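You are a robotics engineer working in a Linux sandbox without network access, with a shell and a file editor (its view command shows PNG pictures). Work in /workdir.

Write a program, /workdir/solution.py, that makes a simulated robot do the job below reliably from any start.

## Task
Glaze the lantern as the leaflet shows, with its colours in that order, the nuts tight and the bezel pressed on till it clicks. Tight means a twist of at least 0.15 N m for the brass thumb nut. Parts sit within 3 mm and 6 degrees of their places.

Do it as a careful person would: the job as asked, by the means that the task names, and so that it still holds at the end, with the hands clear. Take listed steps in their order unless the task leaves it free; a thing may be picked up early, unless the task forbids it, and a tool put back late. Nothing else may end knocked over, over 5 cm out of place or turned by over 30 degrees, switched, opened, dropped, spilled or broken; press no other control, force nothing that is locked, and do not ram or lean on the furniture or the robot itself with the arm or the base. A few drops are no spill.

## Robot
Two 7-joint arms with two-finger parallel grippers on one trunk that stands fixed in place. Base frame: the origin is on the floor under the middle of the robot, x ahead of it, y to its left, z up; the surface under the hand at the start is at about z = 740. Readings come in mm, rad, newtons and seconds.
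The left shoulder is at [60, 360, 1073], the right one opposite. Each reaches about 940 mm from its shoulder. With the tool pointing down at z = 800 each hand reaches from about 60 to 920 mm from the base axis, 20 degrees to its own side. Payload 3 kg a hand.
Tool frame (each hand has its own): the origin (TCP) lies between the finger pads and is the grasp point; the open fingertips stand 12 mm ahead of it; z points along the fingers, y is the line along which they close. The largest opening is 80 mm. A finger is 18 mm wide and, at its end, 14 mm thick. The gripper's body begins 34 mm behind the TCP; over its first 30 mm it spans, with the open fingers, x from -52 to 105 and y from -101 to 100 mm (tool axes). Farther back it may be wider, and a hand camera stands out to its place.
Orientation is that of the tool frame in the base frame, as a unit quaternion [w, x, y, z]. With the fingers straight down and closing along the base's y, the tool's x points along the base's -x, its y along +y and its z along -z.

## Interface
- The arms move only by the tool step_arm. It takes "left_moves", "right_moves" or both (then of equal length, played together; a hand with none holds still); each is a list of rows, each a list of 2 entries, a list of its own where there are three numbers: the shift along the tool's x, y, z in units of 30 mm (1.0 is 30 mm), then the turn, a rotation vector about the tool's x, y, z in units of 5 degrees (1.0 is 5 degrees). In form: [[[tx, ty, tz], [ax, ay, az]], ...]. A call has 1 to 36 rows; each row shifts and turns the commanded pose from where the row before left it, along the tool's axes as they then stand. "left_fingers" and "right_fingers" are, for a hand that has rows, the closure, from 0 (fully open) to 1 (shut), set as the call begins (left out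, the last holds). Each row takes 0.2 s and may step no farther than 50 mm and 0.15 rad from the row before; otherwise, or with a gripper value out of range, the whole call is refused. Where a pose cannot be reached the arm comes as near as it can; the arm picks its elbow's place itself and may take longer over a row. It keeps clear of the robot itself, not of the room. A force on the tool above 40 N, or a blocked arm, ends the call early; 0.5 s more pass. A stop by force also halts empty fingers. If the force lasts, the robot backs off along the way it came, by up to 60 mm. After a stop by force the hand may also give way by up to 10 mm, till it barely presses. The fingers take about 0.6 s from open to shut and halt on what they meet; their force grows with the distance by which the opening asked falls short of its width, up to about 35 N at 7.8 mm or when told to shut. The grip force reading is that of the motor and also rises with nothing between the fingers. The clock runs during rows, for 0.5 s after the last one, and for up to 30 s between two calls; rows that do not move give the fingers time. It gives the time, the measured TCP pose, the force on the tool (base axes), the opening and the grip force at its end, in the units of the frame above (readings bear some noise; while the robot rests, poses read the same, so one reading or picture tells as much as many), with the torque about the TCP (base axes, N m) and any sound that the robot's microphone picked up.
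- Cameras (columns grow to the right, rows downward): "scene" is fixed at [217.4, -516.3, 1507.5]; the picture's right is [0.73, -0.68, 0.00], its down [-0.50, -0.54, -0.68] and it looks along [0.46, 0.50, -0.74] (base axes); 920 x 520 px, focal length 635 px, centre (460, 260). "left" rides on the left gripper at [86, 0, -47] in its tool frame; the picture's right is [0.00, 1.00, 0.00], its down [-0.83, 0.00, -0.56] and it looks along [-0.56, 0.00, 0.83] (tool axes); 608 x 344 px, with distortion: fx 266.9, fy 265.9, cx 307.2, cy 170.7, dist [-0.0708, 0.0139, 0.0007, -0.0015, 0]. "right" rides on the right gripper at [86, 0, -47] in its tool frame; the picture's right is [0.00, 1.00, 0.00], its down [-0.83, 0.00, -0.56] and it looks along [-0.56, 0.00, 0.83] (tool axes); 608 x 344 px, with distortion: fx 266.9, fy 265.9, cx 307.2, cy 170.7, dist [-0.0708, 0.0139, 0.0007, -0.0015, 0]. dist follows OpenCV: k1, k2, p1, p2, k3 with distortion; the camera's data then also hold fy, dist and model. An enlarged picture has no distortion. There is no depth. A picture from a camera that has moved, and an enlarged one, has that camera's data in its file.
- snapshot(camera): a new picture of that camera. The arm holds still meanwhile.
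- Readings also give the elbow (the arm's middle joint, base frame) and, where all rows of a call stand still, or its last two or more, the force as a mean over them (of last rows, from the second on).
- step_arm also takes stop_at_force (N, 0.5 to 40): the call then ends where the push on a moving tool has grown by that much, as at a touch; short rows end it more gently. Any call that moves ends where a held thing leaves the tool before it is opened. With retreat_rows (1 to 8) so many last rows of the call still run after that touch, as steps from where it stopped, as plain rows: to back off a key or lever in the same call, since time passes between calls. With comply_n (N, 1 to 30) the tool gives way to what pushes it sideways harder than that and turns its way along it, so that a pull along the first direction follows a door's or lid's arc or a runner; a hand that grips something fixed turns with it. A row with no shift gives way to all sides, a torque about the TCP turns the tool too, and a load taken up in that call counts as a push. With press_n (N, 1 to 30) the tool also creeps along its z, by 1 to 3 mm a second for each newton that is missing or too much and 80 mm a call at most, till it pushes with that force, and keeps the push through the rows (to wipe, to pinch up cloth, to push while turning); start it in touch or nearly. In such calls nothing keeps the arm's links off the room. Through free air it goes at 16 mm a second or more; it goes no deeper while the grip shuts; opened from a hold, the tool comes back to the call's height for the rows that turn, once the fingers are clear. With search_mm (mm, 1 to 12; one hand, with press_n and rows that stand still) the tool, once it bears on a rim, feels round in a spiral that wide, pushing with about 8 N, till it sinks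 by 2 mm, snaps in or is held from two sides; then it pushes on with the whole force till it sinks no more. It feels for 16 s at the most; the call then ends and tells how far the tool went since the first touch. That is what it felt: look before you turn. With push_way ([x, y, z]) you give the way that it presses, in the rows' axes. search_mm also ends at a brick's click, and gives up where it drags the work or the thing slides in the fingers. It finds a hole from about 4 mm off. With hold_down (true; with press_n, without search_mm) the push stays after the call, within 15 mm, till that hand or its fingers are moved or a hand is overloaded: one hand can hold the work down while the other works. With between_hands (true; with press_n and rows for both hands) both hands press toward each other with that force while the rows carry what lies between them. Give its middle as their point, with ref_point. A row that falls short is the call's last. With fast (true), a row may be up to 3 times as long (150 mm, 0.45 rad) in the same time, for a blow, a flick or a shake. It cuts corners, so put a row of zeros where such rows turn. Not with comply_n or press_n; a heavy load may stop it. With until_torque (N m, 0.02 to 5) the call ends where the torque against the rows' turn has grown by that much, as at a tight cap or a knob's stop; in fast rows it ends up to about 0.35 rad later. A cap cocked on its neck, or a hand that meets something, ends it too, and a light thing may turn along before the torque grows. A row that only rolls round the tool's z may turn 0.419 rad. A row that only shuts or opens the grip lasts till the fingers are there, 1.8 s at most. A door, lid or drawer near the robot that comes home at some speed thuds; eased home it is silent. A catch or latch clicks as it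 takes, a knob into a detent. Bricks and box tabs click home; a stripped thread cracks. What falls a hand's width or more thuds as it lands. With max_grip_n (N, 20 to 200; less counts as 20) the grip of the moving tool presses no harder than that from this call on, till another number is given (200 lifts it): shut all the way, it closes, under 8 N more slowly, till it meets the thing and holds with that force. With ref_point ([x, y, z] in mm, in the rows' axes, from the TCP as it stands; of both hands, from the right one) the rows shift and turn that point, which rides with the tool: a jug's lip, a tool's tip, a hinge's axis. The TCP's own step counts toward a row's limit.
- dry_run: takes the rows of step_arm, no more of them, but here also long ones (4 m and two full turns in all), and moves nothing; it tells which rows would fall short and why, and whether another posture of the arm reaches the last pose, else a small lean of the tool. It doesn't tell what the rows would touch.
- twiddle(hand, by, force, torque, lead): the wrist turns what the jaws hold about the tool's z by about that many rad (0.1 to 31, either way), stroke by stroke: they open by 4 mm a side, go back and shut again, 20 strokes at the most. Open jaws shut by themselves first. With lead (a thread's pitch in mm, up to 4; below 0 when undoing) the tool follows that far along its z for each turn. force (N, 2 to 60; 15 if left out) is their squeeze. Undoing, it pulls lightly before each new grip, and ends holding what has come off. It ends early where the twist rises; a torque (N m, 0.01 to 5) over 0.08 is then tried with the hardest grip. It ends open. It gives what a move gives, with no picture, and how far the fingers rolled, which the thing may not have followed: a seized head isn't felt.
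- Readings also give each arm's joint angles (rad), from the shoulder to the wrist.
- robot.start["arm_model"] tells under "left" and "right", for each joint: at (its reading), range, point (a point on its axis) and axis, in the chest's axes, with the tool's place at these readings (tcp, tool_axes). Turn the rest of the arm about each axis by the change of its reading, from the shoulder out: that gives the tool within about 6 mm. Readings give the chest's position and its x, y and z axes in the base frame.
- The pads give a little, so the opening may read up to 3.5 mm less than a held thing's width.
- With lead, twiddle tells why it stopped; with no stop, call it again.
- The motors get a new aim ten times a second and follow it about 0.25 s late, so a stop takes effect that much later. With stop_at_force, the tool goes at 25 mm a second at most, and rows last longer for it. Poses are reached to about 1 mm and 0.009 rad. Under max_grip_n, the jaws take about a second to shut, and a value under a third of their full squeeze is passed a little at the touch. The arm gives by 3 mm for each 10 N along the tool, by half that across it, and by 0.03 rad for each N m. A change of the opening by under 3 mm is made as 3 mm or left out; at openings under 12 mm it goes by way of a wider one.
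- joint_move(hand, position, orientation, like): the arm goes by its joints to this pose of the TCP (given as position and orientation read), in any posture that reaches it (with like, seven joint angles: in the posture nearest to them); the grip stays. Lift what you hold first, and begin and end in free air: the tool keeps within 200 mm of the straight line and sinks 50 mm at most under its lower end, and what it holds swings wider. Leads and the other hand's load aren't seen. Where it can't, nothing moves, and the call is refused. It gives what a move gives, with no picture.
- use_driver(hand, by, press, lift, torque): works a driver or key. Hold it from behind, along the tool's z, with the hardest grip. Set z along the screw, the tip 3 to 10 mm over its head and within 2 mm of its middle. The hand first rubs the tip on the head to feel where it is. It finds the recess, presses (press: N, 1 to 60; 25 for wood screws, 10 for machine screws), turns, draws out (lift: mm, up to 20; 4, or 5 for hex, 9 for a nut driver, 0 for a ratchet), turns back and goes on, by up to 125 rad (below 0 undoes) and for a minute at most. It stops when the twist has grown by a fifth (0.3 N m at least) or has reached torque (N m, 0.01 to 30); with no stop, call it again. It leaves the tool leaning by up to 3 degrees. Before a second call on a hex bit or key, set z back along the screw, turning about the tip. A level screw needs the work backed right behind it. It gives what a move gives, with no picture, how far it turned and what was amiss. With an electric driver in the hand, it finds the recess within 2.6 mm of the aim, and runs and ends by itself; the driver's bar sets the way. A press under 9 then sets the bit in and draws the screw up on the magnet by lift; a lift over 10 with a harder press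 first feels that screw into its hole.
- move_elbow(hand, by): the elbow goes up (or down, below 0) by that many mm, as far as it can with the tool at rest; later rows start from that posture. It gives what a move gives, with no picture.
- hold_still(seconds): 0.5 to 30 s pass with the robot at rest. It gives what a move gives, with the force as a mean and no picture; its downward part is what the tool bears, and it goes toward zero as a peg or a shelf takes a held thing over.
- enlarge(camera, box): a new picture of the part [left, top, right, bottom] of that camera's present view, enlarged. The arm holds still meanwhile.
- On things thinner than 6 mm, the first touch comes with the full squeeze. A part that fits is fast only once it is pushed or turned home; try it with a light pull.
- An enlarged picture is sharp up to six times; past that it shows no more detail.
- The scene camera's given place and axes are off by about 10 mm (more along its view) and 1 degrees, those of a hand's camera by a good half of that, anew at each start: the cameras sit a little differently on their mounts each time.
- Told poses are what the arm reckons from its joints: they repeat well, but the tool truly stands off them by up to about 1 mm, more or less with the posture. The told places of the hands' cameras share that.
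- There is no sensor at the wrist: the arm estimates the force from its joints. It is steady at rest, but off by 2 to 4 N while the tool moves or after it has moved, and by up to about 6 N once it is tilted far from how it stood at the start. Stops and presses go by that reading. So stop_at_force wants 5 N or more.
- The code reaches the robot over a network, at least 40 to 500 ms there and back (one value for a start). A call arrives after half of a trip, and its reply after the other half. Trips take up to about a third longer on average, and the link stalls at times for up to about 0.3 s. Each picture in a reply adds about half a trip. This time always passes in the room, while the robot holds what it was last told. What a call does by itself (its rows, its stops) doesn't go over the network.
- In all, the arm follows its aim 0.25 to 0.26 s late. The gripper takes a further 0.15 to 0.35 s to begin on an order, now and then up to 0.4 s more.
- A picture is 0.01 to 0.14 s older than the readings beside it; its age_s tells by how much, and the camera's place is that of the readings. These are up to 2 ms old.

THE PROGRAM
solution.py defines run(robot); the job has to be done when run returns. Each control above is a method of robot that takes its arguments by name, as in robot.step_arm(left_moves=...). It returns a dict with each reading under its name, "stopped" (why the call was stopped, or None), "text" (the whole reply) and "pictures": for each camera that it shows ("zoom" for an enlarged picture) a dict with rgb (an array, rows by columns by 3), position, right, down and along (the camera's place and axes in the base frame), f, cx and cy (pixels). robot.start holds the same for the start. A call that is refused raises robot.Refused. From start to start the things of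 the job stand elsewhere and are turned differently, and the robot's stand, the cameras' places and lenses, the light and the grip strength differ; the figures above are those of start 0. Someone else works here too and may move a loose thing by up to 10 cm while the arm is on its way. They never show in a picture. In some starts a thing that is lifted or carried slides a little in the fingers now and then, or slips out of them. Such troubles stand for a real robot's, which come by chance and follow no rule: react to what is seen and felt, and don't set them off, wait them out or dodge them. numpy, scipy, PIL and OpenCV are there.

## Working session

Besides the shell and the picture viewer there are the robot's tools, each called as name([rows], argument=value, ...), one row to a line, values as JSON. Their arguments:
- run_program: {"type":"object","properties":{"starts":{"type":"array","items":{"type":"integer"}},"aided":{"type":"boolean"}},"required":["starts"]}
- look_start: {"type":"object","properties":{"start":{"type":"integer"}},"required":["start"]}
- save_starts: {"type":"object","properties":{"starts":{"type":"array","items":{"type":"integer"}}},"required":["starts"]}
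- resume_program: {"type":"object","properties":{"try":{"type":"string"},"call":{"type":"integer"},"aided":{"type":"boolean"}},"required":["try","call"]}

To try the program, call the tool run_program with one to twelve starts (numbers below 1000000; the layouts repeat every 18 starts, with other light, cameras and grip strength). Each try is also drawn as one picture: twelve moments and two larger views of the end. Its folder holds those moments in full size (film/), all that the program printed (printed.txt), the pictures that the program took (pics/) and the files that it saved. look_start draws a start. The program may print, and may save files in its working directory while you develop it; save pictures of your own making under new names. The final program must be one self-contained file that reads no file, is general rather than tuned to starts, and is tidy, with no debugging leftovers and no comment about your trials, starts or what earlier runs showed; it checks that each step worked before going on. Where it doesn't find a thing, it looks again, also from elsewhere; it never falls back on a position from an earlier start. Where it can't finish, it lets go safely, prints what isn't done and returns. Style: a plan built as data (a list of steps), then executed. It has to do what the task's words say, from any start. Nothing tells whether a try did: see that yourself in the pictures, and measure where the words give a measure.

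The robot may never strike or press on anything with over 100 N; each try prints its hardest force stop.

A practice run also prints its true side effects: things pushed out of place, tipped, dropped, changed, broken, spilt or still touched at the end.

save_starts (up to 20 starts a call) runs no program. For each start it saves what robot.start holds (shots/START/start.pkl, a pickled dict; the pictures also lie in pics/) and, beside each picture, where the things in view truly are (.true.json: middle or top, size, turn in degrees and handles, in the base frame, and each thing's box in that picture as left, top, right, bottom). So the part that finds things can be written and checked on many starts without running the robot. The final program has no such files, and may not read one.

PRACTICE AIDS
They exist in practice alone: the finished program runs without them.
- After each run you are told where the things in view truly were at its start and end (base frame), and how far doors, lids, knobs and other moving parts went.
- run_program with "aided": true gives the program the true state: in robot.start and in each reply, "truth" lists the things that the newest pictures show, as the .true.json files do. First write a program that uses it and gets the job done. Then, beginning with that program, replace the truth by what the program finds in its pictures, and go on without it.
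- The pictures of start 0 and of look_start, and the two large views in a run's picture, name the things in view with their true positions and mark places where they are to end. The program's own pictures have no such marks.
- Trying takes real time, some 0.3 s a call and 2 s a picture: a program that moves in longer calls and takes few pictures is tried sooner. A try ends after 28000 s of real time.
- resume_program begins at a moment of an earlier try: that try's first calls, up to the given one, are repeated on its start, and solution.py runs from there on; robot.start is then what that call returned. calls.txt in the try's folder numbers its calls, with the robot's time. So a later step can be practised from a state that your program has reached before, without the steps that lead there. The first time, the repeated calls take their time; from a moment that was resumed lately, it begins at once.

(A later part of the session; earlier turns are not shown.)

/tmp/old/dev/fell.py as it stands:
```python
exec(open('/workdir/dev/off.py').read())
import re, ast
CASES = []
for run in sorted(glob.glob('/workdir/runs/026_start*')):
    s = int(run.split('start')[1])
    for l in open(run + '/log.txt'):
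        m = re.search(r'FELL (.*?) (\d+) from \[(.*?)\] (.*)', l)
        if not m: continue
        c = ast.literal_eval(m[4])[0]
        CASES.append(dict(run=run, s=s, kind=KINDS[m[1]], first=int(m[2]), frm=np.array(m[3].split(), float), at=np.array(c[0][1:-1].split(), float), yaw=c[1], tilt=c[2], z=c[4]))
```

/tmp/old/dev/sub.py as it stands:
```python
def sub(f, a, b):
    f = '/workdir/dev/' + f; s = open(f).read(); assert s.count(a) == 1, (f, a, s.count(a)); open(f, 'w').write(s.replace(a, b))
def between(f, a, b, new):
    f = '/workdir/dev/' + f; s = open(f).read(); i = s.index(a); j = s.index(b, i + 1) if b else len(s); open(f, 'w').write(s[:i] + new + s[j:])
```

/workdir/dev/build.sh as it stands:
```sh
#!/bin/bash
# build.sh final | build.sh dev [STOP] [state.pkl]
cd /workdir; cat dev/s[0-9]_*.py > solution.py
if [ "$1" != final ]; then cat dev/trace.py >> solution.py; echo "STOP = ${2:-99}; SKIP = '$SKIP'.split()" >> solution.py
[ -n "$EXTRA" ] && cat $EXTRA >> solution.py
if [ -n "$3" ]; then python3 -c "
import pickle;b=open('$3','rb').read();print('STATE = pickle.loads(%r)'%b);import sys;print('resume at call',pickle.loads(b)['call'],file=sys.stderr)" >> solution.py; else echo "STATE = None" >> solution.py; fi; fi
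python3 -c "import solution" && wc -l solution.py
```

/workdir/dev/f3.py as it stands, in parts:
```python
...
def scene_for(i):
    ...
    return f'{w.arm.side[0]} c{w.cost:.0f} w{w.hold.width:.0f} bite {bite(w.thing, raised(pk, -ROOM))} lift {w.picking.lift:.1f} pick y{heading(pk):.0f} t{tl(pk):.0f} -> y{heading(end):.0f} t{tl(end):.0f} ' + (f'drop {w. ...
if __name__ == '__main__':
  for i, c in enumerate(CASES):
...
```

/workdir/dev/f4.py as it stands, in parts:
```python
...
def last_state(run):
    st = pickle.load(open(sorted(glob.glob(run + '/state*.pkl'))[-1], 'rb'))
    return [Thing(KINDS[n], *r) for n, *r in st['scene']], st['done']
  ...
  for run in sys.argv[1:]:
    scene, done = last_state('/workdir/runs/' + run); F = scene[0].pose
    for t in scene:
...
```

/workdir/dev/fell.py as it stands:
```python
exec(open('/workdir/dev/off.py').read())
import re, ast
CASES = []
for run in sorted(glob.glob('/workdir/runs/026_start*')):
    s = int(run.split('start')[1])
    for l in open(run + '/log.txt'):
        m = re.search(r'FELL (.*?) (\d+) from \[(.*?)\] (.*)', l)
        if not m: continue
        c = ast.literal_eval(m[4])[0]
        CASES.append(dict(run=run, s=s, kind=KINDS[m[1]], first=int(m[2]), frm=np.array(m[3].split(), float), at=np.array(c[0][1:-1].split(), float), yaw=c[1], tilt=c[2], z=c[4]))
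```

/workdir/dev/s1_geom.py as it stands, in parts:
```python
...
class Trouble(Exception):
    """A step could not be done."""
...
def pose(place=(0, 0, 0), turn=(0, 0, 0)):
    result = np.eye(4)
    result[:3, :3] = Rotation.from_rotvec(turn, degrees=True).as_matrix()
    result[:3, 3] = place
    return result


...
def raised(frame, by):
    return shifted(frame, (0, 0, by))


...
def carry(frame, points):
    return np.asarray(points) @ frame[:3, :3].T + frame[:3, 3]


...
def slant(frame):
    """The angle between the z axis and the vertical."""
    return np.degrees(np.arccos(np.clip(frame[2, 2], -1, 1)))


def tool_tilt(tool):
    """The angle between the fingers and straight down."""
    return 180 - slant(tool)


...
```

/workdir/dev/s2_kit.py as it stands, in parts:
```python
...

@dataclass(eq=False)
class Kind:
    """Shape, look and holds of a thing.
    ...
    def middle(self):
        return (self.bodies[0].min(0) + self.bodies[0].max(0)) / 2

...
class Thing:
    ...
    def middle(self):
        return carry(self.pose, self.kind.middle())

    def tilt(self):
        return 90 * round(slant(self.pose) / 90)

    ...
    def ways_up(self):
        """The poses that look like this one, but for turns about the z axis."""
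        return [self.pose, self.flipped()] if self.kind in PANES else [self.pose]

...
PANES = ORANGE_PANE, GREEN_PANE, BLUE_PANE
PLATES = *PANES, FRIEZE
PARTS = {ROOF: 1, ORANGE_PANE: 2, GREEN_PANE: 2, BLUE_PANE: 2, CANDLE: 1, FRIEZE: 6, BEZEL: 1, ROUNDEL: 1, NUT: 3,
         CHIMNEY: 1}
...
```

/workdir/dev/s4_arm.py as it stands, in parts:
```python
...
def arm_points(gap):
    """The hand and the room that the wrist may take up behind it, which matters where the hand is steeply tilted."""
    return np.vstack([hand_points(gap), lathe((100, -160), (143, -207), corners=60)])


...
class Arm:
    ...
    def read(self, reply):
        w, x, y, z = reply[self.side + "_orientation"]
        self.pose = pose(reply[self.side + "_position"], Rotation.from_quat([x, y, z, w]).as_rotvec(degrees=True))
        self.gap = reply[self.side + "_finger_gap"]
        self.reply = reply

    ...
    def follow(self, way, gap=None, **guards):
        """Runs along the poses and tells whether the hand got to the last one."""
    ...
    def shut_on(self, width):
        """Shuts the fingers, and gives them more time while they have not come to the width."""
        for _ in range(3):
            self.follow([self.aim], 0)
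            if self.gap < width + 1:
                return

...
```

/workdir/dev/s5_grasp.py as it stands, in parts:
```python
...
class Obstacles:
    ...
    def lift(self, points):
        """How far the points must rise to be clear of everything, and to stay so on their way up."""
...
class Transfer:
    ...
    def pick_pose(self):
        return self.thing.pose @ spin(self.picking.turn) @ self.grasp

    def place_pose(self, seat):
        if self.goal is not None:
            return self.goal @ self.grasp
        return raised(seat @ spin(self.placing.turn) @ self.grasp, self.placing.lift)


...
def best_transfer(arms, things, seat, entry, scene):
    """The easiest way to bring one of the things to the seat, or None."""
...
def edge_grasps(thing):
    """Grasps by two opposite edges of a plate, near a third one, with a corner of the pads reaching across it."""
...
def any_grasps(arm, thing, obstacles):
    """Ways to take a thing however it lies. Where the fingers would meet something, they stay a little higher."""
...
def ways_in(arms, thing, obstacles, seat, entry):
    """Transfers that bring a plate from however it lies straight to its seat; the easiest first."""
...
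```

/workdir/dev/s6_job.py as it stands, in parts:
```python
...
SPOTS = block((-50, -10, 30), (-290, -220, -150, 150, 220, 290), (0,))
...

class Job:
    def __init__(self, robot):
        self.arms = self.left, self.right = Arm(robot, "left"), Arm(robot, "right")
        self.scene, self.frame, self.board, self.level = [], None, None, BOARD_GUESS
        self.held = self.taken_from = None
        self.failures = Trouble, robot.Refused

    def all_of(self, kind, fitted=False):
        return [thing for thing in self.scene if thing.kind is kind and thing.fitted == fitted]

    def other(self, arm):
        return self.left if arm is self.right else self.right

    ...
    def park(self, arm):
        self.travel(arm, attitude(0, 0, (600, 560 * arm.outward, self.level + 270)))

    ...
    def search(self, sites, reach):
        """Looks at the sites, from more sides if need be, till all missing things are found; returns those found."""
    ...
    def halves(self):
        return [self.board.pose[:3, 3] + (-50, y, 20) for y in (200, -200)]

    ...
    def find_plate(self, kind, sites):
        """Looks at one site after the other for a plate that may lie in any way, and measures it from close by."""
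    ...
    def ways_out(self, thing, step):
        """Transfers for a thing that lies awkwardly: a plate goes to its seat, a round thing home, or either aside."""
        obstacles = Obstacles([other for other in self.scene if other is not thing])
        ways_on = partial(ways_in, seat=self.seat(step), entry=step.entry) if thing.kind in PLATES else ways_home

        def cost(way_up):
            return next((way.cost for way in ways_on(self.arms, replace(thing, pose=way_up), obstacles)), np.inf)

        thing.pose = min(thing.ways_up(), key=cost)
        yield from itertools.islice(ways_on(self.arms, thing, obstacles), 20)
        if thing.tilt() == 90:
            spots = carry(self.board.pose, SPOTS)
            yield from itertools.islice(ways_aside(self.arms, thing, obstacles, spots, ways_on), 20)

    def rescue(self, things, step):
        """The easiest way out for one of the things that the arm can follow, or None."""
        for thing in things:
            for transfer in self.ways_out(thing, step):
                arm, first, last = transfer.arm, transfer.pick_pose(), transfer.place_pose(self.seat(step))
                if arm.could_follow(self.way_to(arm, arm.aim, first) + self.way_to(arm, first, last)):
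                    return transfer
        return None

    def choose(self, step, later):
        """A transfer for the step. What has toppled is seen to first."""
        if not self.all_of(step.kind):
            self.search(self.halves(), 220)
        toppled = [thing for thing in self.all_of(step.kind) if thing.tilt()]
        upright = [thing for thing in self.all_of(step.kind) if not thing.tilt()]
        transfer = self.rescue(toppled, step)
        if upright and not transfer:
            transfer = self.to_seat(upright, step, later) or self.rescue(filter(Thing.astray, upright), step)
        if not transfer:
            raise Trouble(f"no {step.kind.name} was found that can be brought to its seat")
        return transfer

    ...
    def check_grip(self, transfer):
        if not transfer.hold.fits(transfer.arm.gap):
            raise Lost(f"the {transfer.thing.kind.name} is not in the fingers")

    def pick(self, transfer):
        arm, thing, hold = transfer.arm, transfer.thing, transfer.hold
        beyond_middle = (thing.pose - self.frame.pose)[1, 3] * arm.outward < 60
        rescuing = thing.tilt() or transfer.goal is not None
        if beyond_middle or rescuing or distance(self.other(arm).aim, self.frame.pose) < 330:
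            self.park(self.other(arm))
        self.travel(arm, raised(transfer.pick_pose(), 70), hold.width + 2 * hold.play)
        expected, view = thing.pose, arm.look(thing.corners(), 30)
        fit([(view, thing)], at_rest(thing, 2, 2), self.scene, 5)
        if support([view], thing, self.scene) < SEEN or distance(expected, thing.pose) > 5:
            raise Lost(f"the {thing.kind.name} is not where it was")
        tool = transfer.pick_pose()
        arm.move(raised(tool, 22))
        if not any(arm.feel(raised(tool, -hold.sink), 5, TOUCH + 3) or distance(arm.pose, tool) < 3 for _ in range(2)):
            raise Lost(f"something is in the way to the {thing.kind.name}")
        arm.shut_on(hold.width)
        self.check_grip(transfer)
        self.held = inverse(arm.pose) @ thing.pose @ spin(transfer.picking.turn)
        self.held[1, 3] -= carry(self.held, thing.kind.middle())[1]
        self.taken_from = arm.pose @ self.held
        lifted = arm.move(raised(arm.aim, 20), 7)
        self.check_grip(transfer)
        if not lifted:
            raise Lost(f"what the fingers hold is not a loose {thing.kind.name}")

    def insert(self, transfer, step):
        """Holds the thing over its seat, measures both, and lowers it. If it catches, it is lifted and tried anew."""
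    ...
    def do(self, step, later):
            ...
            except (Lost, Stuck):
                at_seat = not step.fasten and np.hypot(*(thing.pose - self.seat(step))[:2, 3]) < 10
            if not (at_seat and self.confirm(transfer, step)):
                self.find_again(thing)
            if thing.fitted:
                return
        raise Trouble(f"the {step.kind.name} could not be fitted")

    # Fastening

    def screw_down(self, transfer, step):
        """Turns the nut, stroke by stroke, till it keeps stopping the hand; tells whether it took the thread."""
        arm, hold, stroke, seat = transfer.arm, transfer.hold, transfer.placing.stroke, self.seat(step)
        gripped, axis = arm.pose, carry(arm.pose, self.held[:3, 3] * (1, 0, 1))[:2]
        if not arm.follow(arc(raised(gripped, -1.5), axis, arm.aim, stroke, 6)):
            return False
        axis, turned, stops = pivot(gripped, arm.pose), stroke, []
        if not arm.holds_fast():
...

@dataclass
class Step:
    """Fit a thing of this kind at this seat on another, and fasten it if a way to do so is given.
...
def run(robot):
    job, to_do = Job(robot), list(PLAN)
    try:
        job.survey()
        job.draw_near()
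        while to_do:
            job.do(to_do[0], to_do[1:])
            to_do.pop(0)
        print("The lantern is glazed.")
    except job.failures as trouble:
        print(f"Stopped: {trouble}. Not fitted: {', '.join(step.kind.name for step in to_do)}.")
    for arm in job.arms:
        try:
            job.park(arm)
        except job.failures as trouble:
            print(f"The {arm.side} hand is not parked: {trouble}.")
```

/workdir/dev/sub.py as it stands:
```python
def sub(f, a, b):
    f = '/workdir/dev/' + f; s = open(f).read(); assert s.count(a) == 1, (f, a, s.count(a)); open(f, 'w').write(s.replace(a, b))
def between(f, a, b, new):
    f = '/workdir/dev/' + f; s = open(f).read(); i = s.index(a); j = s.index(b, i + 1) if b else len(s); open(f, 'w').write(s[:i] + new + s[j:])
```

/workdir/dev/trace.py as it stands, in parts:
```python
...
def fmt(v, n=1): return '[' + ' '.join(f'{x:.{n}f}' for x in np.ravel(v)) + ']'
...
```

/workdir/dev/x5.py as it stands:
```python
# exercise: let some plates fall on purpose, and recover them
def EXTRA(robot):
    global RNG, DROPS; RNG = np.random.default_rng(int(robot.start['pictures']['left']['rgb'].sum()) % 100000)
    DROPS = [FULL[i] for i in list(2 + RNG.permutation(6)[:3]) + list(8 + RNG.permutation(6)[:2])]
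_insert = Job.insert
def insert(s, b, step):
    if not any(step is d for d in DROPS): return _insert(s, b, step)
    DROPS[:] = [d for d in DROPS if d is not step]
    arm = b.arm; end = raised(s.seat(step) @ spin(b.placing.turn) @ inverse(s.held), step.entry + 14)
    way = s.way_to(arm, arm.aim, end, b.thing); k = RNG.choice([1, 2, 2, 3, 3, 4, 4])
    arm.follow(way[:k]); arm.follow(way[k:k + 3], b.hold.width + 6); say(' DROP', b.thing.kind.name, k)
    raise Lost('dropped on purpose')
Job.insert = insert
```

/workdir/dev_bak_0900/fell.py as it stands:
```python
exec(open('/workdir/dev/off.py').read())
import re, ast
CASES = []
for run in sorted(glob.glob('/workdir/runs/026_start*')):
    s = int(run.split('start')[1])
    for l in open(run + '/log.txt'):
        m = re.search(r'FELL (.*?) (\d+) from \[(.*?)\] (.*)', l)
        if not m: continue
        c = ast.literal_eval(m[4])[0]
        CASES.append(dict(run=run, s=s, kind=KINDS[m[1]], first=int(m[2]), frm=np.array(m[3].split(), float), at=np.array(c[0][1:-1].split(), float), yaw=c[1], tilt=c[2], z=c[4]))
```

View /tmp/a.png

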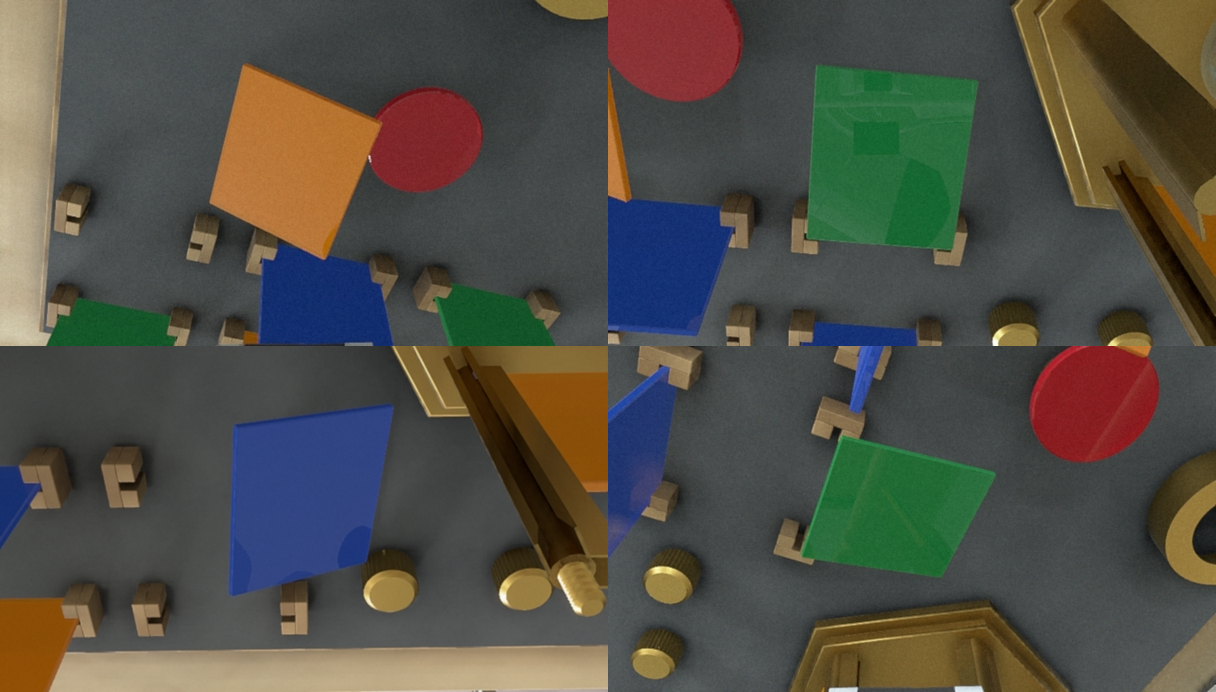

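```bash
cd /workdir; ls /tmp/fell*.pkl; cat > dev/f5.py <<'E'
exec(open('/workdir/dev/f3.py').read().split("if __name__")[0])
for i, c in enumerate(CASES):
    if i % 2 != int(sys.argv[1]): continue
    t, scene, seat, entry = scene_for(i); t0 = time.time()
    b = slant(t.pose) < 45 and best_transfer(arms, [t], seat, entry, scene + [t])
    if b: print(i, t.kind.name, 'upright'); continue
    out = []
    for sc in (scene, [x for x in scene if x.fitted or x.kind not in PANES]):
        obst = Obstacles(sc)
        n = sum(1 for a in arms for _ in any_grasps(a, t, obst))
        ws = [w for p in t.ways_up() for w in ways_in(arms, replace(t, pose=p), obst, seat, entry)]
        out += [n, len(ws)]
    print(i, t.kind.name, 'L', c['s'] % 18, fmt(t.middle() - scene[0].pose[:3, 3], 0), 'normal tilt', round(np.degrees(np.arccos(abs(t.pose[2, 0])))), out, flush=True)
E
(python3 dev/f5.py 0 > /tmp/o0 &  python3 dev/f5.py 1 > /tmp/o1; wait); sort -n /tmp/o0 /tmp/o1
```

```text
/tmp/fell0.pkl
/tmp/fell1.pkl
0 blue pane L 0 [-133 125 25] normal tilt 19 [229, 45, 229, 45]
1 orange pane L 0 [-196 198 3] normal tilt 29 [214, 10, 264, 38]
2 green pane L 0 [-120 375 -8] normal tilt 18 [10, 0, 10, 0]
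3 frieze upright
4 frieze upright
5 frieze upright
6 blue pane L 2 [-43 160 15] normal tilt 23 [73, 0, 73, 0]
7 orange pane L 2 [-132 302 26] normal tilt 18 [254, 55, 280, 51]
8 green pane upright
9 frieze upright
10 frieze upright
11 frieze upright
12 blue pane L 3 [-130 215 25] normal tilt 19 [280, 100, 280, 100]
13 orange pane L 3 [-66 333 8] normal tilt 15 [186, 0, 186, 0]
14 green pane upright
15 frieze L 3 [-184 -216 7] normal tilt 23 [153, 2, 153, 2]
16 frieze L 3 [-11 -172 4] normal tilt 3 [80, 3, 80, 3]
17 frieze upright
18 blue pane L 5 [-131 217 25] normal tilt 19 [289, 97, 289, 97]
19 orange pane upright
20 green pane L 5 [-132 126 25] normal tilt 19 [252, 23, 252, 23]
21 frieze upright
22 frieze upright
23 frieze upright
24 blue pane upright
25 orange pane L 8 [-152 124 20] normal tilt 81 [214, 0, 216, 0]
26 green pane L 8 [-210 314 -4] normal tilt 24 [161, 7, 161, 7]
27 frieze upright
28 frieze L 8 [-144 -312 7] normal tilt 12 [21, 0, 21, 0]
29 frieze upright
30 blue pane L 10 [-165 96 15] normal tilt 0 [392, 79, 392, 79]
31 orange pane upright
32 green pane upright
33 frieze upright
34 frieze L 10 [-152 -126 10] normal tilt 4 [66, 10, 66, 10]
35 frieze L 10 [-174 -305 10] normal tilt 4 [167, 9, 167, 9]
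36 blue pane L 11 [-36 149 1] normal tilt 0 [58, 3, 58, 3]
37 orange pane L 11 [-37 238 18] normal tilt 23 [152, 6, 152, 6]
38 green pane upright
39 frieze L 11 [-193 -213 2] normal tilt 3 [173, 40, 173, 40]
40 frieze upright
41 frieze L 11 [-95 -32 2] normal tilt 3 [0, 0, 0, 0]
42 blue pane L 12 [-134 124 25] normal tilt 18 [252, 26, 252, 26]
43 orange pane L 12 [-143 212 22] normal tilt 18 [247, 46, 301, 70]
44 green pane L 12 [-56 125 1] normal tilt 0 [33, 2, 33, 2]
45 frieze upright
46 frieze L 12 [-181 -215 7] normal tilt 27 [131, 0, 131, 0]
47 frieze upright
```

```bash
cd /workdir; cat > /tmp/t.py <<'E'
exec(open('/workdir/dev/f4.py').read().split("if __name__")[0])
for run in ('027_start275', '027_start281'):
    scene, done = last_state('/workdir/runs/' + run); F = scene[0].pose
    for t in scene:
        if t.kind in PLATES and not t.fitted and t.tilt():
            print(run, t.kind.name, [(o.kind.name, fmt(o.middle() - t.middle(), 0)) for o in scene if o is not t and np.linalg.norm(o.middle() - t.middle()) < 110])
            for name, sc in (('all', scene), ('nopanes', [o for o in scene if o.fitted or o.kind not in PANES]), ('noloose', [o for o in scene if o.fitted or o.kind not in PARTS])):
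                obst = Obstacles([o for o in sc if o is not t])
                print('  ', name, {a.side: len(list(any_grasps(a, t, obst))) for a in arms})
            lifts = sorted((round(obst.lift(carry(tool, arm_points(hold.width + 2 * hold.play))), 1), round(tool_tilt(tool)), hold.width) for c, hold, turn, tool in edge_grasps(t) if tool_tilt(tool) < 61)
            print(lifts[:10])
E
python3 /tmp/t.py
```

```text
027_start275 green pane [('blue pane', '[-51 24 22]'), ('nut', '[-36 -102 -4]'), ('nut', '[-37 -45 -5]'), ('holder', '[-51 83 -6]'), ('holder', '[14 -7 -7]'), ('holder', '[-51 -7 -6]'), ('holder', '[14 83 -7]')]
   all {'left': 0, 'right': 0}
   nopanes {'left': 32, 'right': 32}
   noloose {'left': 46, 'right': 50}
[(np.float64(1.5), 16, np.float64(60.0)), (np.float64(1.5), 17, np.float64(60.0)), (np.float64(2.2), 18, np.float64(70.0)), (np.float64(2.2), 18, np.float64(70.0)), (np.float64(2.3), 16, np.float64(60.0)), (np.float64(2.3), 17, np.float64(60.0)), (np.float64(2.3), 20, np.float64(60.0)), (np.float64(2.4), 16, np.float64(60.0)), (np.float64(2.7), 18, np.float64(70.0)), (np.float64(2.7), 18, np.float64(70.0))]
027_start281 orange pane [('blue pane', '[-53 -33 22]'), ('roundel', '[27 -48 7]'), ('holder', '[-53 25 -6]'), ('holder', '[-53 -65 -6]'), ('cork', '[27 -48 -4]')]
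   all {'left': 0, 'right': 0}
   nopanes {'left': 47, 'right': 1}
   noloose {'left': 50, 'right': 1}
[(0.0, 1, np.float64(70.0)), (np.float64(0.0), 1, np.float64(70.0)), (np.float64(0.0), 1, np.float64(70.0)), (0.0, 1, np.float64(70.0)), (np.float64(0.0), 1, np.float64(70.0)), (np.float64(0.0), 1, np.float64(70.0)), (0.0, 4, np.float64(70.0)), (np.float64(0.0), 4, np.float64(70.0)), (np.float64(0.0), 4, np.float64(70.0)), (0.0, 4, np.float64(70.0))]
027_start281 green pane [('blue pane', '[-36 90 26]'), ('roundel', '[44 75 12]'), ('holder', '[-36 -31 -2]'), ('holder', '[-36 59 -2]'), ('holder', '[-101 -31 -1]'), ('cork', '[44 75 1]')]
   all {'left': 6, 'right': 6}
   nopanes {'left': 53, 'right': 53}
   noloose {'left': 53, 'right': 53}
[(np.float64(0.0), 22, np.float64(60.0)), (np.float64(0.0), 22, np.float64(60.0)), (np.float64(0.0), 27, np.float64(60.0)), (np.float64(0.0), 27, np.float64(60.0)), (np.float64(0.0), 32, np.float64(60.0)), (np.float64(0.0), 32, np.float64(60.0)), (np.float64(0.0), 37, np.float64(60.0)), (np.float64(0.0), 42, np.float64(60.0)), (np.float64(0.6), 47, np.float64(60.0)), (np.float64(1.3), 52, np.float64(60.0))]
```

```bash
cd /workdir; cp -r dev dev_bak_1000; python3 - <<'E'
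exec(open('/workdir/dev/sub.py').read())
sub('s6_job.py', '''                arm, first, last = transfer.arm, transfer.pick_pose(), transfer.place_pose(self.seat(step))
''', '''                arm, first, last = transfer.arm, transfer.pick_pose(), transfer.place_pose(self.seat(step))
                self.park(self.other(arm))
''')
sub('s6_job.py', '''            spots = carry(self.board.pose, SPOTS)
''', '''            spots = [spot for spot in carry(self.board.pose, SPOTS) if np.linalg.norm(spot - thing.middle()) > 30]
''')
sub('s6_job.py', '''        rescuing = thing.tilt() or transfer.goal is not None
        if beyond_middle or rescuing or distance''', '''        if beyond_middle or distance''')
sub('s6_job.py', '''        arm.shut_on(hold.width)
        self.check_grip(transfer)
        self.held = inverse''', '''        if hold.sink:
            arm.follow([raised(arm.pose, .3)])
        arm.shut_on(hold.width)
        self.check_grip(transfer)
        self.held = inverse''')
sub('s6_job.py', '''class Job:
''', '''class HemmedIn(Trouble):
    """No grasp brings a thing to its seat."""


class Job:
''')
sub('s6_job.py', '''raise Trouble(f"no {step.kind.name} was found that''', '''raise HemmedIn(f"no {step.kind.name} was found that''')
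sub('s6_job.py', '''    # Fastening
''', '''    def work_off(self, to_do):
        """Does the steps and strikes them off. A pane that is hemmed in waits till the others are out of its way."""
        put_off = []
        while to_do:
            step, later = to_do[0], to_do[1:]
            try:
                self.do(step, later)
                to_do.pop(0)
            except HemmedIn:
                panes = sum(each.kind in PANES for each in later)
                if step.kind not in PANES or not panes or step in put_off:
                    raise
                put_off.append(step)
                to_do.insert(panes, to_do.pop(0))

    # Fastening
''')
sub('s6_job.py', '''@dataclass
class Step:''', '''@dataclass(eq=False)
class Step:''')
sub('s6_job.py', '''        while to_do:
            job.do(to_do[0], to_do[1:])
            to_do.pop(0)
''', '''        job.work_off(to_do)
''')
E
EXTRA=dev/x5.py dev/build.sh dev 14; grep -n "to_seat" -A12 dev/s6_job.py | head -20
```

```text
1787 solution.py
239:    def to_seat(self, things, step, later):
240-        """The best transfer of one of the things for the step, or None. Of the last two, both must reach a seat."""
241-        def best(for_step, among, without=None):
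242-            scene = [thing for thing in self.scene if thing is not without]
243-            return best_transfer(self.arms, among, self.seat(for_step), for_step.entry, scene)
244-
245-        if len(things) != 2:
246-            return best(step, things)
247-        last = next(each for each in later if each.kind is step.kind)
248-        pairs = [(best(step, [one]), best(last, [other], one)) for one, other in (things, things[::-1])]
249-        return min(pairs, key=lambda pair: sum(each.cost if each else 1000 for each in pair))[0]
250-
251-    def ways_out(self, thing, step):
--
283:            transfer = self.to_seat(upright, step, later) or self.rescue(filter(Thing.astray, upright), step)
284-        if not transfer:
285-            raise HemmedIn(f"no {step.kind.name} was found that can be brought to its seat")
286-        return transfer
287-
288-    # Handling one thing
```

```bash
cd /workdir; python3 - <<'E'
exec(open('/workdir/dev/sub.py').read())
sub('s6_job.py', '''        if not self.all_of(step.kind):
            self.search(self.halves(), 220)
        toppled''', '''        if not self.all_of(step.kind):
            self.search(self.halves(), 220)
        if not self.all_of(step.kind) and step.kind in PLATES:
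            self.find_plate(step.kind, self.halves())
        toppled''')
sub('x5.py', 'RNG.permutation(6)[:3]', 'RNG.permutation(6)[:2]')
E
EXTRA=dev/x5.py dev/build.sh dev 14
```

```text
1789 solution.py
```

run_program(starts=[288,290,293,296,299,301,302,304], aided=true)

```text
start 288: the program ran to its end; ended at 1052 s after 590 calls; force stops 0; side effects: none; picture: runs/028_start288/film.png
truly, at the start (base frame, mm): battery candle middle [750.0, 200.0, 805.0], turned 0.0 degrees; glass chimney middle [842.0, 180.0, 807.0], turned 0.0 degrees; orange lantern pane middle [670.0, 205.0, 795.0], turned -90.0 degrees; leaded frieze middle [670.0, -405.0, 775.0], turned -90.0 degrees; green lantern pane middle [670.0, 25.0, 795.0], turned -90.0 degrees; leaded frieze middle [670.0, -225.0, 775.0], turned -90.0 degrees; blue lantern pane middle [670.0, 115.0, 795.0], turned -90.0 degrees; leaded frieze middle [670.0, -315.0, 775.0], turned -90.0 degrees; orange lantern pane middle [605.0, 115.0, 795.0], turned -90.0 degrees; leaded frieze middle [605.0, -315.0, 775.0], turned -90.0 degrees; green lantern pane middle [605.0, 205.0, 795.0], turned -90.0 degrees; leaded frieze middle [605.0, -405.0, 775.0], turned -90.0 degrees; blue lantern pane middle [605.0, 25.0, 795.0], turned -90.0 degrees; leaded frieze middle [605.0, -225.0, 775.0], turned -90.0 degrees; lantern roof middle [798.0, -345.0, 779.0], turned -90.0 degrees; red glass roundel middle [750.0, 100.0, 780.0], turned 0.0 degrees
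truly, at the end (base frame, mm): battery candle middle [770.0, -100.0, 819.0], turned -1.0 degrees; glass chimney middle [771.0, -99.0, 821.0], turned 0.0 degrees; orange lantern pane middle [710.0, -99.0, 809.0], turned -90.0 degrees; leaded frieze middle [670.0, -405.0, 775.0], turned -90.0 degrees; green lantern pane middle [670.0, 25.0, 795.0], turned -90.0 degrees; leaded frieze middle [670.0, -225.0, 775.0], turned -90.0 degrees; blue lantern pane middle [670.0, 115.0, 795.0], turned -90.0 degrees; leaded frieze middle [670.0, -315.0, 775.0], turned -90.0 degrees; orange lantern pane middle [639.0, 170.0, 775.0], turned -8.0 degrees; leaded frieze middle [605.0, -315.0, 775.0], turned -90.0 degrees; green lantern pane middle [605.0, 205.0, 795.0], turned -90.0 degrees; leaded frieze middle [605.0, -405.0, 775.0], turned -90.0 degrees; blue lantern pane middle [605.0, 25.0, 795.0], turned -90.0 degrees; leaded frieze middle [605.0, -225.0, 775.0], turned -90.0 degrees; lantern roof middle [798.0, -345.0, 779.0], turned -90.0 degrees; red glass roundel middle [750.0, 100.0, 780.0], turned 0.0 degrees
Stopped: the orange pane could not be fitted. Not fitted: orange pane, green pane, blue pane, orange pane, green pane, blue pane, frieze, frieze, frieze, frieze, frieze, frieze, roof, nut, nut, nut, roundel, bezel.

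start 290: the program ran to its end; ended at 928 s after 507 calls; force stops 0; side effects: none; picture: runs/028_start290/film.png
truly, at the start (base frame, mm): battery candle middle [750.0, 150.0, 805.0], turned 0.0 degrees; glass chimney middle [842.0, 130.0, 807.0], turned 0.0 degrees; orange lantern pane middle [670.0, 155.0, 795.0], turned -90.0 degrees; leaded frieze middle [670.0, -455.0, 775.0], turned -90.0 degrees; green lantern pane middle [670.0, -25.0, 795.0], turned -90.0 degrees; leaded frieze middle [670.0, -275.0, 775.0], turned -90.0 degrees; blue lantern pane middle [670.0, 65.0, 795.0], turned -90.0 degrees; leaded frieze middle [670.0, -365.0, 775.0], turned -90.0 degrees; orange lantern pane middle [605.0, 65.0, 795.0], turned -90.0 degrees; leaded frieze middle [605.0, -365.0, 775.0], turned -90.0 degrees; green lantern pane middle [605.0, 155.0, 795.0], turned -90.0 degrees; leaded frieze middle [605.0, -455.0, 775.0], turned -90.0 degrees; blue lantern pane middle [605.0, -25.0, 795.0], turned -90.0 degrees; leaded frieze middle [605.0, -275.0, 775.0], turned -90.0 degrees; lantern roof middle [798.0, -395.0, 779.0], turned -90.0 degrees; red glass roundel middle [750.0, 50.0, 780.0], turned 0.0 degrees
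truly, at the end (base frame, mm): battery candle middle [770.0, -150.0, 819.0], turned 0.0 degrees; glass chimney middle [770.0, -149.0, 821.0], turned 15.0 degrees; orange lantern pane middle [831.0, -150.0, 809.0], turned -90.0 degrees; leaded frieze middle [831.0, -150.0, 859.0], turned -90.0 degrees; green lantern pane middle [740.0, -202.0, 809.0], turned -30.0 degrees; leaded frieze middle [801.0, -202.0, 859.0], turned -150.0 degrees; blue lantern pane middle [801.0, -203.0, 809.0], turned -150.0 degrees; leaded frieze middle [740.0, -97.0, 859.0], turned -151.0 degrees; orange lantern pane middle [710.0, -150.0, 809.0], turned -90.0 degrees; leaded frieze middle [740.0, -203.0, 859.0], turned 149.0 degrees; green lantern pane middle [800.0, -98.0, 809.0], turned 150.0 degrees; leaded frieze middle [756.0, -262.0, 766.0], turned 51.0 degrees; blue lantern pane middle [740.0, -97.0, 809.0], turned -150.0 degrees; leaded frieze middle [801.0, -98.0, 859.0], turned -30.0 degrees; lantern roof middle [798.0, -395.0, 779.0], turned -90.0 degrees; red glass roundel middle [750.0, 50.0, 780.0], turned 0.0 degrees
Stopped: the right arm did not get through. Not fitted: frieze, roof, nut, nut, nut, roundel, bezel.
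The right hand is not parked: the right arm did not get through.

start 293: the program ran to its end; ended at 1137 s after 535 calls; force stops 0; side effects: none; picture: runs/028_start293/film.png
truly, at the start (base frame, mm): battery candle middle [750.0, 100.0, 805.0], turned 0.0 degrees; glass chimney middle [842.0, 80.0, 807.0], turned 0.0 degrees; orange lantern pane middle [670.0, 105.0, 795.0], turned -90.0 degrees; leaded frieze middle [670.0, -505.0, 775.0], turned -90.0 degrees; green lantern pane middle [670.0, -75.0, 795.0], turned -90.0 degrees; leaded frieze middle [670.0, -325.0, 775.0], turned -90.0 degrees; blue lantern pane middle [670.0, 15.0, 795.0], turned -90.0 degrees; leaded frieze middle [670.0, -415.0, 775.0], turned -90.0 degrees; orange lantern pane middle [605.0, 15.0, 795.0], turned -90.0 degrees; leaded frieze middle [605.0, -415.0, 775.0], turned -90.0 degrees; green lantern pane middle [605.0, 105.0, 795.0], turned -90.0 degrees; leaded frieze middle [605.0, -505.0, 775.0], turned -90.0 degrees; blue lantern pane middle [605.0, -75.0, 795.0], turned -90.0 degrees; leaded frieze middle [605.0, -325.0, 775.0], turned -90.0 degrees; lantern roof middle [798.0, -445.0, 779.0], turned -90.0 degrees; red glass roundel middle [750.0, 0.0, 780.0], turned 0.0 degrees
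truly, at the end (base frame, mm): battery candle middle [771.0, -200.0, 819.0], turned 45.0 degrees; glass chimney middle [769.0, -201.0, 821.0], turned 29.0 degrees; orange lantern pane middle [830.0, -199.0, 809.0], turned 90.0 degrees; leaded frieze middle [710.0, -200.0, 859.0], turned -90.0 degrees; green lantern pane middle [801.0, -147.0, 809.0], turned -30.0 degrees; leaded frieze middle [787.0, -164.0, 776.0], turned 159.0 degrees; blue lantern pane middle [801.0, -253.0, 809.0], turned -150.0 degrees; leaded frieze middle [800.0, -253.0, 859.0], turned -150.0 degrees; orange lantern pane middle [709.0, -199.0, 809.0], turned 90.0 degrees; leaded frieze middle [740.0, -148.0, 859.0], turned -150.0 degrees; green lantern pane middle [740.0, -252.0, 809.0], turned -30.0 degrees; leaded frieze middle [740.0, -253.0, 859.0], turned 150.0 degrees; blue lantern pane middle [740.0, -147.0, 809.0], turned -150.0 degrees; leaded frieze middle [831.0, -200.0, 859.0], turned -90.0 degrees; lantern roof middle [798.0, -445.0, 779.0], turned -90.0 degrees; red glass roundel middle [716.0, 17.0, 762.0], turned -38.0 degrees
Stopped: dev stop. Not fitted: roof, nut, nut, nut, roundel, bezel.

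start 296: the program ran to its end; ended at 644 s after 257 calls; force stops 1, the hardest at 40 N; side effects: none; picture: runs/028_start296/film.png
truly, at the start (base frame, mm): battery candle middle [750.0, 50.0, 805.0], turned 0.0 degrees; glass chimney middle [842.0, 30.0, 807.0], turned 0.0 degrees; orange lantern pane middle [670.0, 55.0, 795.0], turned -90.0 degrees; leaded frieze middle [670.0, -555.0, 775.0], turned -90.0 degrees; green lantern pane middle [670.0, -125.0, 795.0], turned -90.0 degrees; leaded frieze middle [670.0, -375.0, 775.0], turned -90.0 degrees; blue lantern pane middle [670.0, -35.0, 795.0], turned -90.0 degrees; leaded frieze middle [670.0, -465.0, 775.0], turned -90.0 degrees; orange lantern pane middle [605.0, -35.0, 795.0], turned -90.0 degrees; leaded frieze middle [605.0, -465.0, 775.0], turned -90.0 degrees; green lantern pane middle [605.0, 55.0, 795.0], turned -90.0 degrees; leaded frieze middle [605.0, -555.0, 775.0], turned -90.0 degrees; blue lantern pane middle [605.0, -125.0, 795.0], turned -90.0 degrees; leaded frieze middle [605.0, -375.0, 775.0], turned -90.0 degrees; lantern roof middle [798.0, -495.0, 779.0], turned -90.0 degrees; red glass roundel middle [750.0, -50.0, 780.0], turned 0.0 degrees
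truly, at the end (base frame, mm): battery candle middle [770.0, -250.0, 819.0], turned -1.0 degrees; glass chimney middle [770.0, -250.0, 821.0], turned 30.0 degrees; orange lantern pane middle [831.0, -250.0, 809.0], turned -90.0 degrees; leaded frieze middle [670.0, -555.0, 775.0], turned -90.0 degrees; green lantern pane middle [801.0, -198.0, 809.0], turned -30.0 degrees; leaded frieze middle [670.0, -375.0, 775.0], turned -90.0 degrees; blue lantern pane middle [800.0, -302.0, 809.0], turned -150.0 degrees; leaded frieze middle [670.0, -465.0, 775.0], turned -90.0 degrees; orange lantern pane middle [710.0, -250.0, 809.0], turned 90.0 degrees; leaded frieze middle [605.0, -465.0, 775.0], turned -90.0 degrees; green lantern pane middle [739.0, -303.0, 809.0], turned -30.0 degrees; leaded frieze middle [605.0, -555.0, 775.0], turned -90.0 degrees; blue lantern pane middle [694.0, -198.0, 792.0], turned -115.0 degrees; leaded frieze middle [605.0, -375.0, 775.0], turned -90.0 degrees; lantern roof middle [798.0, -495.0, 779.0], turned -90.0 degrees; red glass roundel middle [750.0, -50.0, 780.0], turned 0.0 degrees
Stopped: the left arm did not get through. Not fitted: blue pane, frieze, frieze, frieze, frieze, frieze, frieze, roof, nut, nut, nut, roundel, bezel.

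start 299: the program ran to its end; ended at 794 s after 383 calls; force stops 0; side effects: none; picture: runs/028_start299/film.png
truly, at the start (base frame, mm): battery candle middle [750.0, 250.0, 805.0], turned 0.0 degrees; glass chimney middle [842.0, 230.0, 807.0], turned 0.0 degrees; orange lantern pane middle [670.0, 255.0, 795.0], turned -90.0 degrees; leaded frieze middle [670.0, -355.0, 775.0], turned -90.0 degrees; green lantern pane middle [670.0, 75.0, 795.0], turned -90.0 degrees; leaded frieze middle [670.0, -175.0, 775.0], turned -90.0 degrees; blue lantern pane middle [670.0, 165.0, 795.0], turned -90.0 degrees; leaded frieze middle [670.0, -265.0, 775.0], turned -90.0 degrees; orange lantern pane middle [605.0, 165.0, 795.0], turned -90.0 degrees; leaded frieze middle [605.0, -265.0, 775.0], turned -90.0 degrees; green lantern pane middle [605.0, 255.0, 795.0], turned -90.0 degrees; leaded frieze middle [605.0, -355.0, 775.0], turned -90.0 degrees; blue lantern pane middle [605.0, 75.0, 795.0], turned -90.0 degrees; leaded frieze middle [605.0, -175.0, 775.0], turned -90.0 degrees; lantern roof middle [798.0, -295.0, 779.0], turned -90.0 degrees; red glass roundel middle [750.0, 150.0, 780.0], turned 0.0 degrees
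truly, at the end (base frame, mm): battery candle middle [770.0, -50.0, 819.0], turned 30.0 degrees; glass chimney middle [771.0, -51.0, 821.0], turned 0.0 degrees; orange lantern pane middle [710.0, -50.0, 809.0], turned -90.0 degrees; leaded frieze middle [831.0, -50.0, 859.0], turned -90.0 degrees; green lantern pane middle [800.0, 2.0, 809.0], turned 150.0 degrees; leaded frieze middle [800.0, -102.0, 859.0], turned -150.0 degrees; blue lantern pane middle [739.0, 2.0, 809.0], turned 30.0 degrees; leaded frieze middle [739.0, 2.0, 859.0], turned -151.0 degrees; orange lantern pane middle [831.0, -50.0, 809.0], turned -90.0 degrees; leaded frieze middle [739.0, -102.0, 859.0], turned -31.0 degrees; green lantern pane middle [740.0, -103.0, 809.0], turned -30.0 degrees; leaded frieze middle [710.0, -50.0, 859.0], turned -90.0 degrees; blue lantern pane middle [801.0, -103.0, 809.0], turned -150.0 degrees; leaded frieze middle [801.0, 3.0, 859.0], turned -30.0 degrees; lantern roof middle [798.0, -295.0, 779.0], turned -90.0 degrees; red glass roundel middle [750.0, 150.0, 780.0], turned 0.0 degrees
Stopped: dev stop. Not fitted: roof, nut, nut, nut, roundel, bezel.

start 301: the program ran to its end; ended at 824 s after 392 calls; force stops 0; side effects: none; picture: runs/028_start301/film.png
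truly, at the start (base frame, mm): battery candle middle [800.0, 250.0, 805.0], turned 0.0 degrees; glass chimney middle [892.0, 230.0, 807.0], turned 0.0 degrees; orange lantern pane middle [720.0, 255.0, 795.0], turned -90.0 degrees; leaded frieze middle [720.0, -355.0, 775.0], turned -90.0 degrees; green lantern pane middle [720.0, 75.0, 795.0], turned -90.0 degrees; leaded frieze middle [720.0, -175.0, 775.0], turned -90.0 degrees; blue lantern pane middle [720.0, 165.0, 795.0], turned -90.0 degrees; leaded frieze middle [720.0, -265.0, 775.0], turned -90.0 degrees; orange lantern pane middle [655.0, 165.0, 795.0], turned -90.0 degrees; leaded frieze middle [655.0, -265.0, 775.0], turned -90.0 degrees; green lantern pane middle [655.0, 255.0, 795.0], turned -90.0 degrees; leaded frieze middle [655.0, -355.0, 775.0], turned -90.0 degrees; blue lantern pane middle [655.0, 75.0, 795.0], turned -90.0 degrees; leaded frieze middle [655.0, -175.0, 775.0], turned -90.0 degrees; lantern roof middle [848.0, -295.0, 779.0], turned -90.0 degrees; red glass roundel middle [800.0, 150.0, 780.0], turned 0.0 degrees
truly, at the end (base frame, mm): battery candle middle [787.0, -69.0, 819.0], turned 0.0 degrees; glass chimney middle [788.0, -69.0, 821.0], turned -15.0 degrees; orange lantern pane middle [726.0, -69.0, 809.0], turned -89.0 degrees; leaded frieze middle [706.0, -286.0, 768.0], turned -90.0 degrees; green lantern pane middle [757.0, -121.0, 809.0], turned -30.0 degrees; leaded frieze middle [757.0, -16.0, 859.0], turned -149.0 degrees; blue lantern pane middle [757.0, -16.0, 809.0], turned 29.0 degrees; leaded frieze middle [817.0, -17.0, 859.0], turned -30.0 degrees; orange lantern pane middle [848.0, -69.0, 809.0], turned -90.0 degrees; leaded frieze middle [756.0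, -121.0, 859.0], turned -30.0 degrees; green lantern pane middle [817.0, -17.0, 809.0], turned 150.0 degrees; leaded frieze middle [848.0, -69.0, 859.0], turned -90.0 degrees; blue lantern pane middle [817.0, -122.0, 809.0], turned -149.0 degrees; leaded frieze middle [817.0, -121.0, 859.0], turned -149.0 degrees; lantern roof middle [848.0, -295.0, 779.0], turned -90.0 degrees; red glass roundel middle [800.0, 150.0, 780.0], turned 0.0 degrees
Stopped: no frieze was found that can be brought to its seat. Not fitted: frieze, roof, nut, nut, nut, roundel, bezel.

start 302: the program ran to its end; ended at 1169 s after 569 calls; force stops 0; side effects: none; picture: runs/028_start302/film.png
truly, at the start (base frame, mm): battery candle middle [750.0, 250.0, 805.0], turned 0.0 degrees; glass chimney middle [842.0, 230.0, 807.0], turned 0.0 degrees; orange lantern pane middle [670.0, 255.0, 795.0], turned -90.0 degrees; leaded frieze middle [670.0, -355.0, 775.0], turned -90.0 degrees; green lantern pane middle [670.0, 75.0, 795.0], turned -90.0 degrees; leaded frieze middle [670.0, -175.0, 775.0], turned -90.0 degrees; blue lantern pane middle [670.0, 165.0, 795.0], turned -90.0 degrees; leaded frieze middle [670.0, -265.0, 775.0], turned -90.0 degrees; orange lantern pane middle [605.0, 165.0, 795.0], turned -90.0 degrees; leaded frieze middle [605.0, -265.0, 775.0], turned -90.0 degrees; green lantern pane middle [605.0, 255.0, 795.0], turned -90.0 degrees; leaded frieze middle [605.0, -355.0, 775.0], turned -90.0 degrees; blue lantern pane middle [605.0, 75.0, 795.0], turned -90.0 degrees; leaded frieze middle [605.0, -175.0, 775.0], turned -90.0 degrees; lantern roof middle [798.0, -295.0, 779.0], turned -90.0 degrees; red glass roundel middle [750.0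, 150.0, 780.0], turned 0.0 degrees
truly, at the end (base frame, mm): battery candle middle [770.0, -50.0, 819.0], turned 30.0 degrees; glass chimney middle [771.0, -51.0, 821.0], turned 0.0 degrees; orange lantern pane middle [709.0, -50.0, 809.0], turned -89.0 degrees; leaded frieze middle [740.0, -103.0, 859.0], turned -31.0 degrees; green lantern pane middle [740.0, -102.0, 809.0], turned -30.0 degrees; leaded frieze middle [801.0, -102.0, 859.0], turned -151.0 degrees; blue lantern pane middle [740.0, 3.0, 809.0], turned -150.0 degrees; leaded frieze middle [709.0, -50.0, 859.0], turned -90.0 degrees; orange lantern pane middle [830.0, -50.0, 809.0], turned 90.0 degrees; leaded frieze middle [740.0, 3.0, 859.0], turned -151.0 degrees; green lantern pane middle [801.0, 2.0, 809.0], turned -30.0 degrees; leaded frieze middle [830.0, -50.0, 859.0], turned -90.0 degrees; blue lantern pane middle [801.0, -102.0, 809.0], turned -150.0 degrees; leaded frieze middle [801.0, 2.0, 859.0], turned -29.0 degrees; lantern roof middle [798.0, -295.0, 779.0], turned -90.0 degrees; red glass roundel middle [751.0, 150.0, 780.0], turned 2.0 degrees
Stopped: dev stop. Not fitted: roof, nut, nut, nut, roundel, bezel.

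start 304: the program ran to its end; ended at 535 s after 254 calls; force stops 0; side effects: none; picture: runs/028_start304/film.png
truly, at the start (base frame, mm): battery candle middle [750.0, 50.0, 805.0], turned 0.0 degrees; glass chimney middle [842.0, 30.0, 807.0], turned 0.0 degrees; orange lantern pane middle [670.0, 55.0, 795.0], turned -90.0 degrees; leaded frieze middle [670.0, -555.0, 775.0], turned -90.0 degrees; green lantern pane middle [670.0, -125.0, 795.0], turned -90.0 degrees; leaded frieze middle [670.0, -375.0, 775.0], turned -90.0 degrees; blue lantern pane middle [670.0, -35.0, 795.0], turned -90.0 degrees; leaded frieze middle [670.0, -465.0, 775.0], turned -90.0 degrees; orange lantern pane middle [605.0, -35.0, 795.0], turned -90.0 degrees; leaded frieze middle [605.0, -465.0, 775.0], turned -90.0 degrees; green lantern pane middle [605.0, 55.0, 795.0], turned -90.0 degrees; leaded frieze middle [605.0, -555.0, 775.0], turned -90.0 degrees; blue lantern pane middle [605.0, -125.0, 795.0], turned -90.0 degrees; leaded frieze middle [605.0, -375.0, 775.0], turned -90.0 degrees; lantern roof middle [798.0, -495.0, 779.0], turned -90.0 degrees; red glass roundel middle [750.0, -50.0, 780.0], turned 0.0 degrees
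truly, at the end (base frame, mm): battery candle middle [770.0, -250.0, 819.0], turned 15.0 degrees; glass chimney middle [771.0, -250.0, 821.0], turned -7.0 degrees; orange lantern pane middle [709.0, -250.0, 809.0], turned 90.0 degrees; leaded frieze middle [670.0, -555.0, 775.0], turned -90.0 degrees; green lantern pane middle [800.0, -197.0, 809.0], turned -30.0 degrees; leaded frieze middle [670.0, -375.0, 775.0], turned -90.0 degrees; blue lantern pane middle [638.0, 23.0, 775.0], turned 172.0 degrees; leaded frieze middle [670.0, -465.0, 775.0], turned -90.0 degrees; orange lantern pane middle [830.0, -250.0, 809.0], turned 90.0 degrees; leaded frieze middle [605.0, -465.0, 775.0], turned -90.0 degrees; green lantern pane middle [740.0, -303.0, 809.0], turned -29.0 degrees; leaded frieze middle [605.0, -555.0, 775.0], turned -90.0 degrees; blue lantern pane middle [800.0, -303.0, 809.0], turned -149.0 degrees; leaded frieze middle [605.0, -375.0, 775.0], turned -90.0 degrees; lantern roof middle [798.0, -495.0, 779.0], turned -90.0 degrees; red glass roundel middle [750.0, -50.0, 780.0], turned 0.0 degrees
Stopped: the left arm did not get through. Not fitted: blue pane, frieze, frieze, frieze, frieze, frieze, frieze, roof, nut, nut, nut, roundel, bezel.
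```

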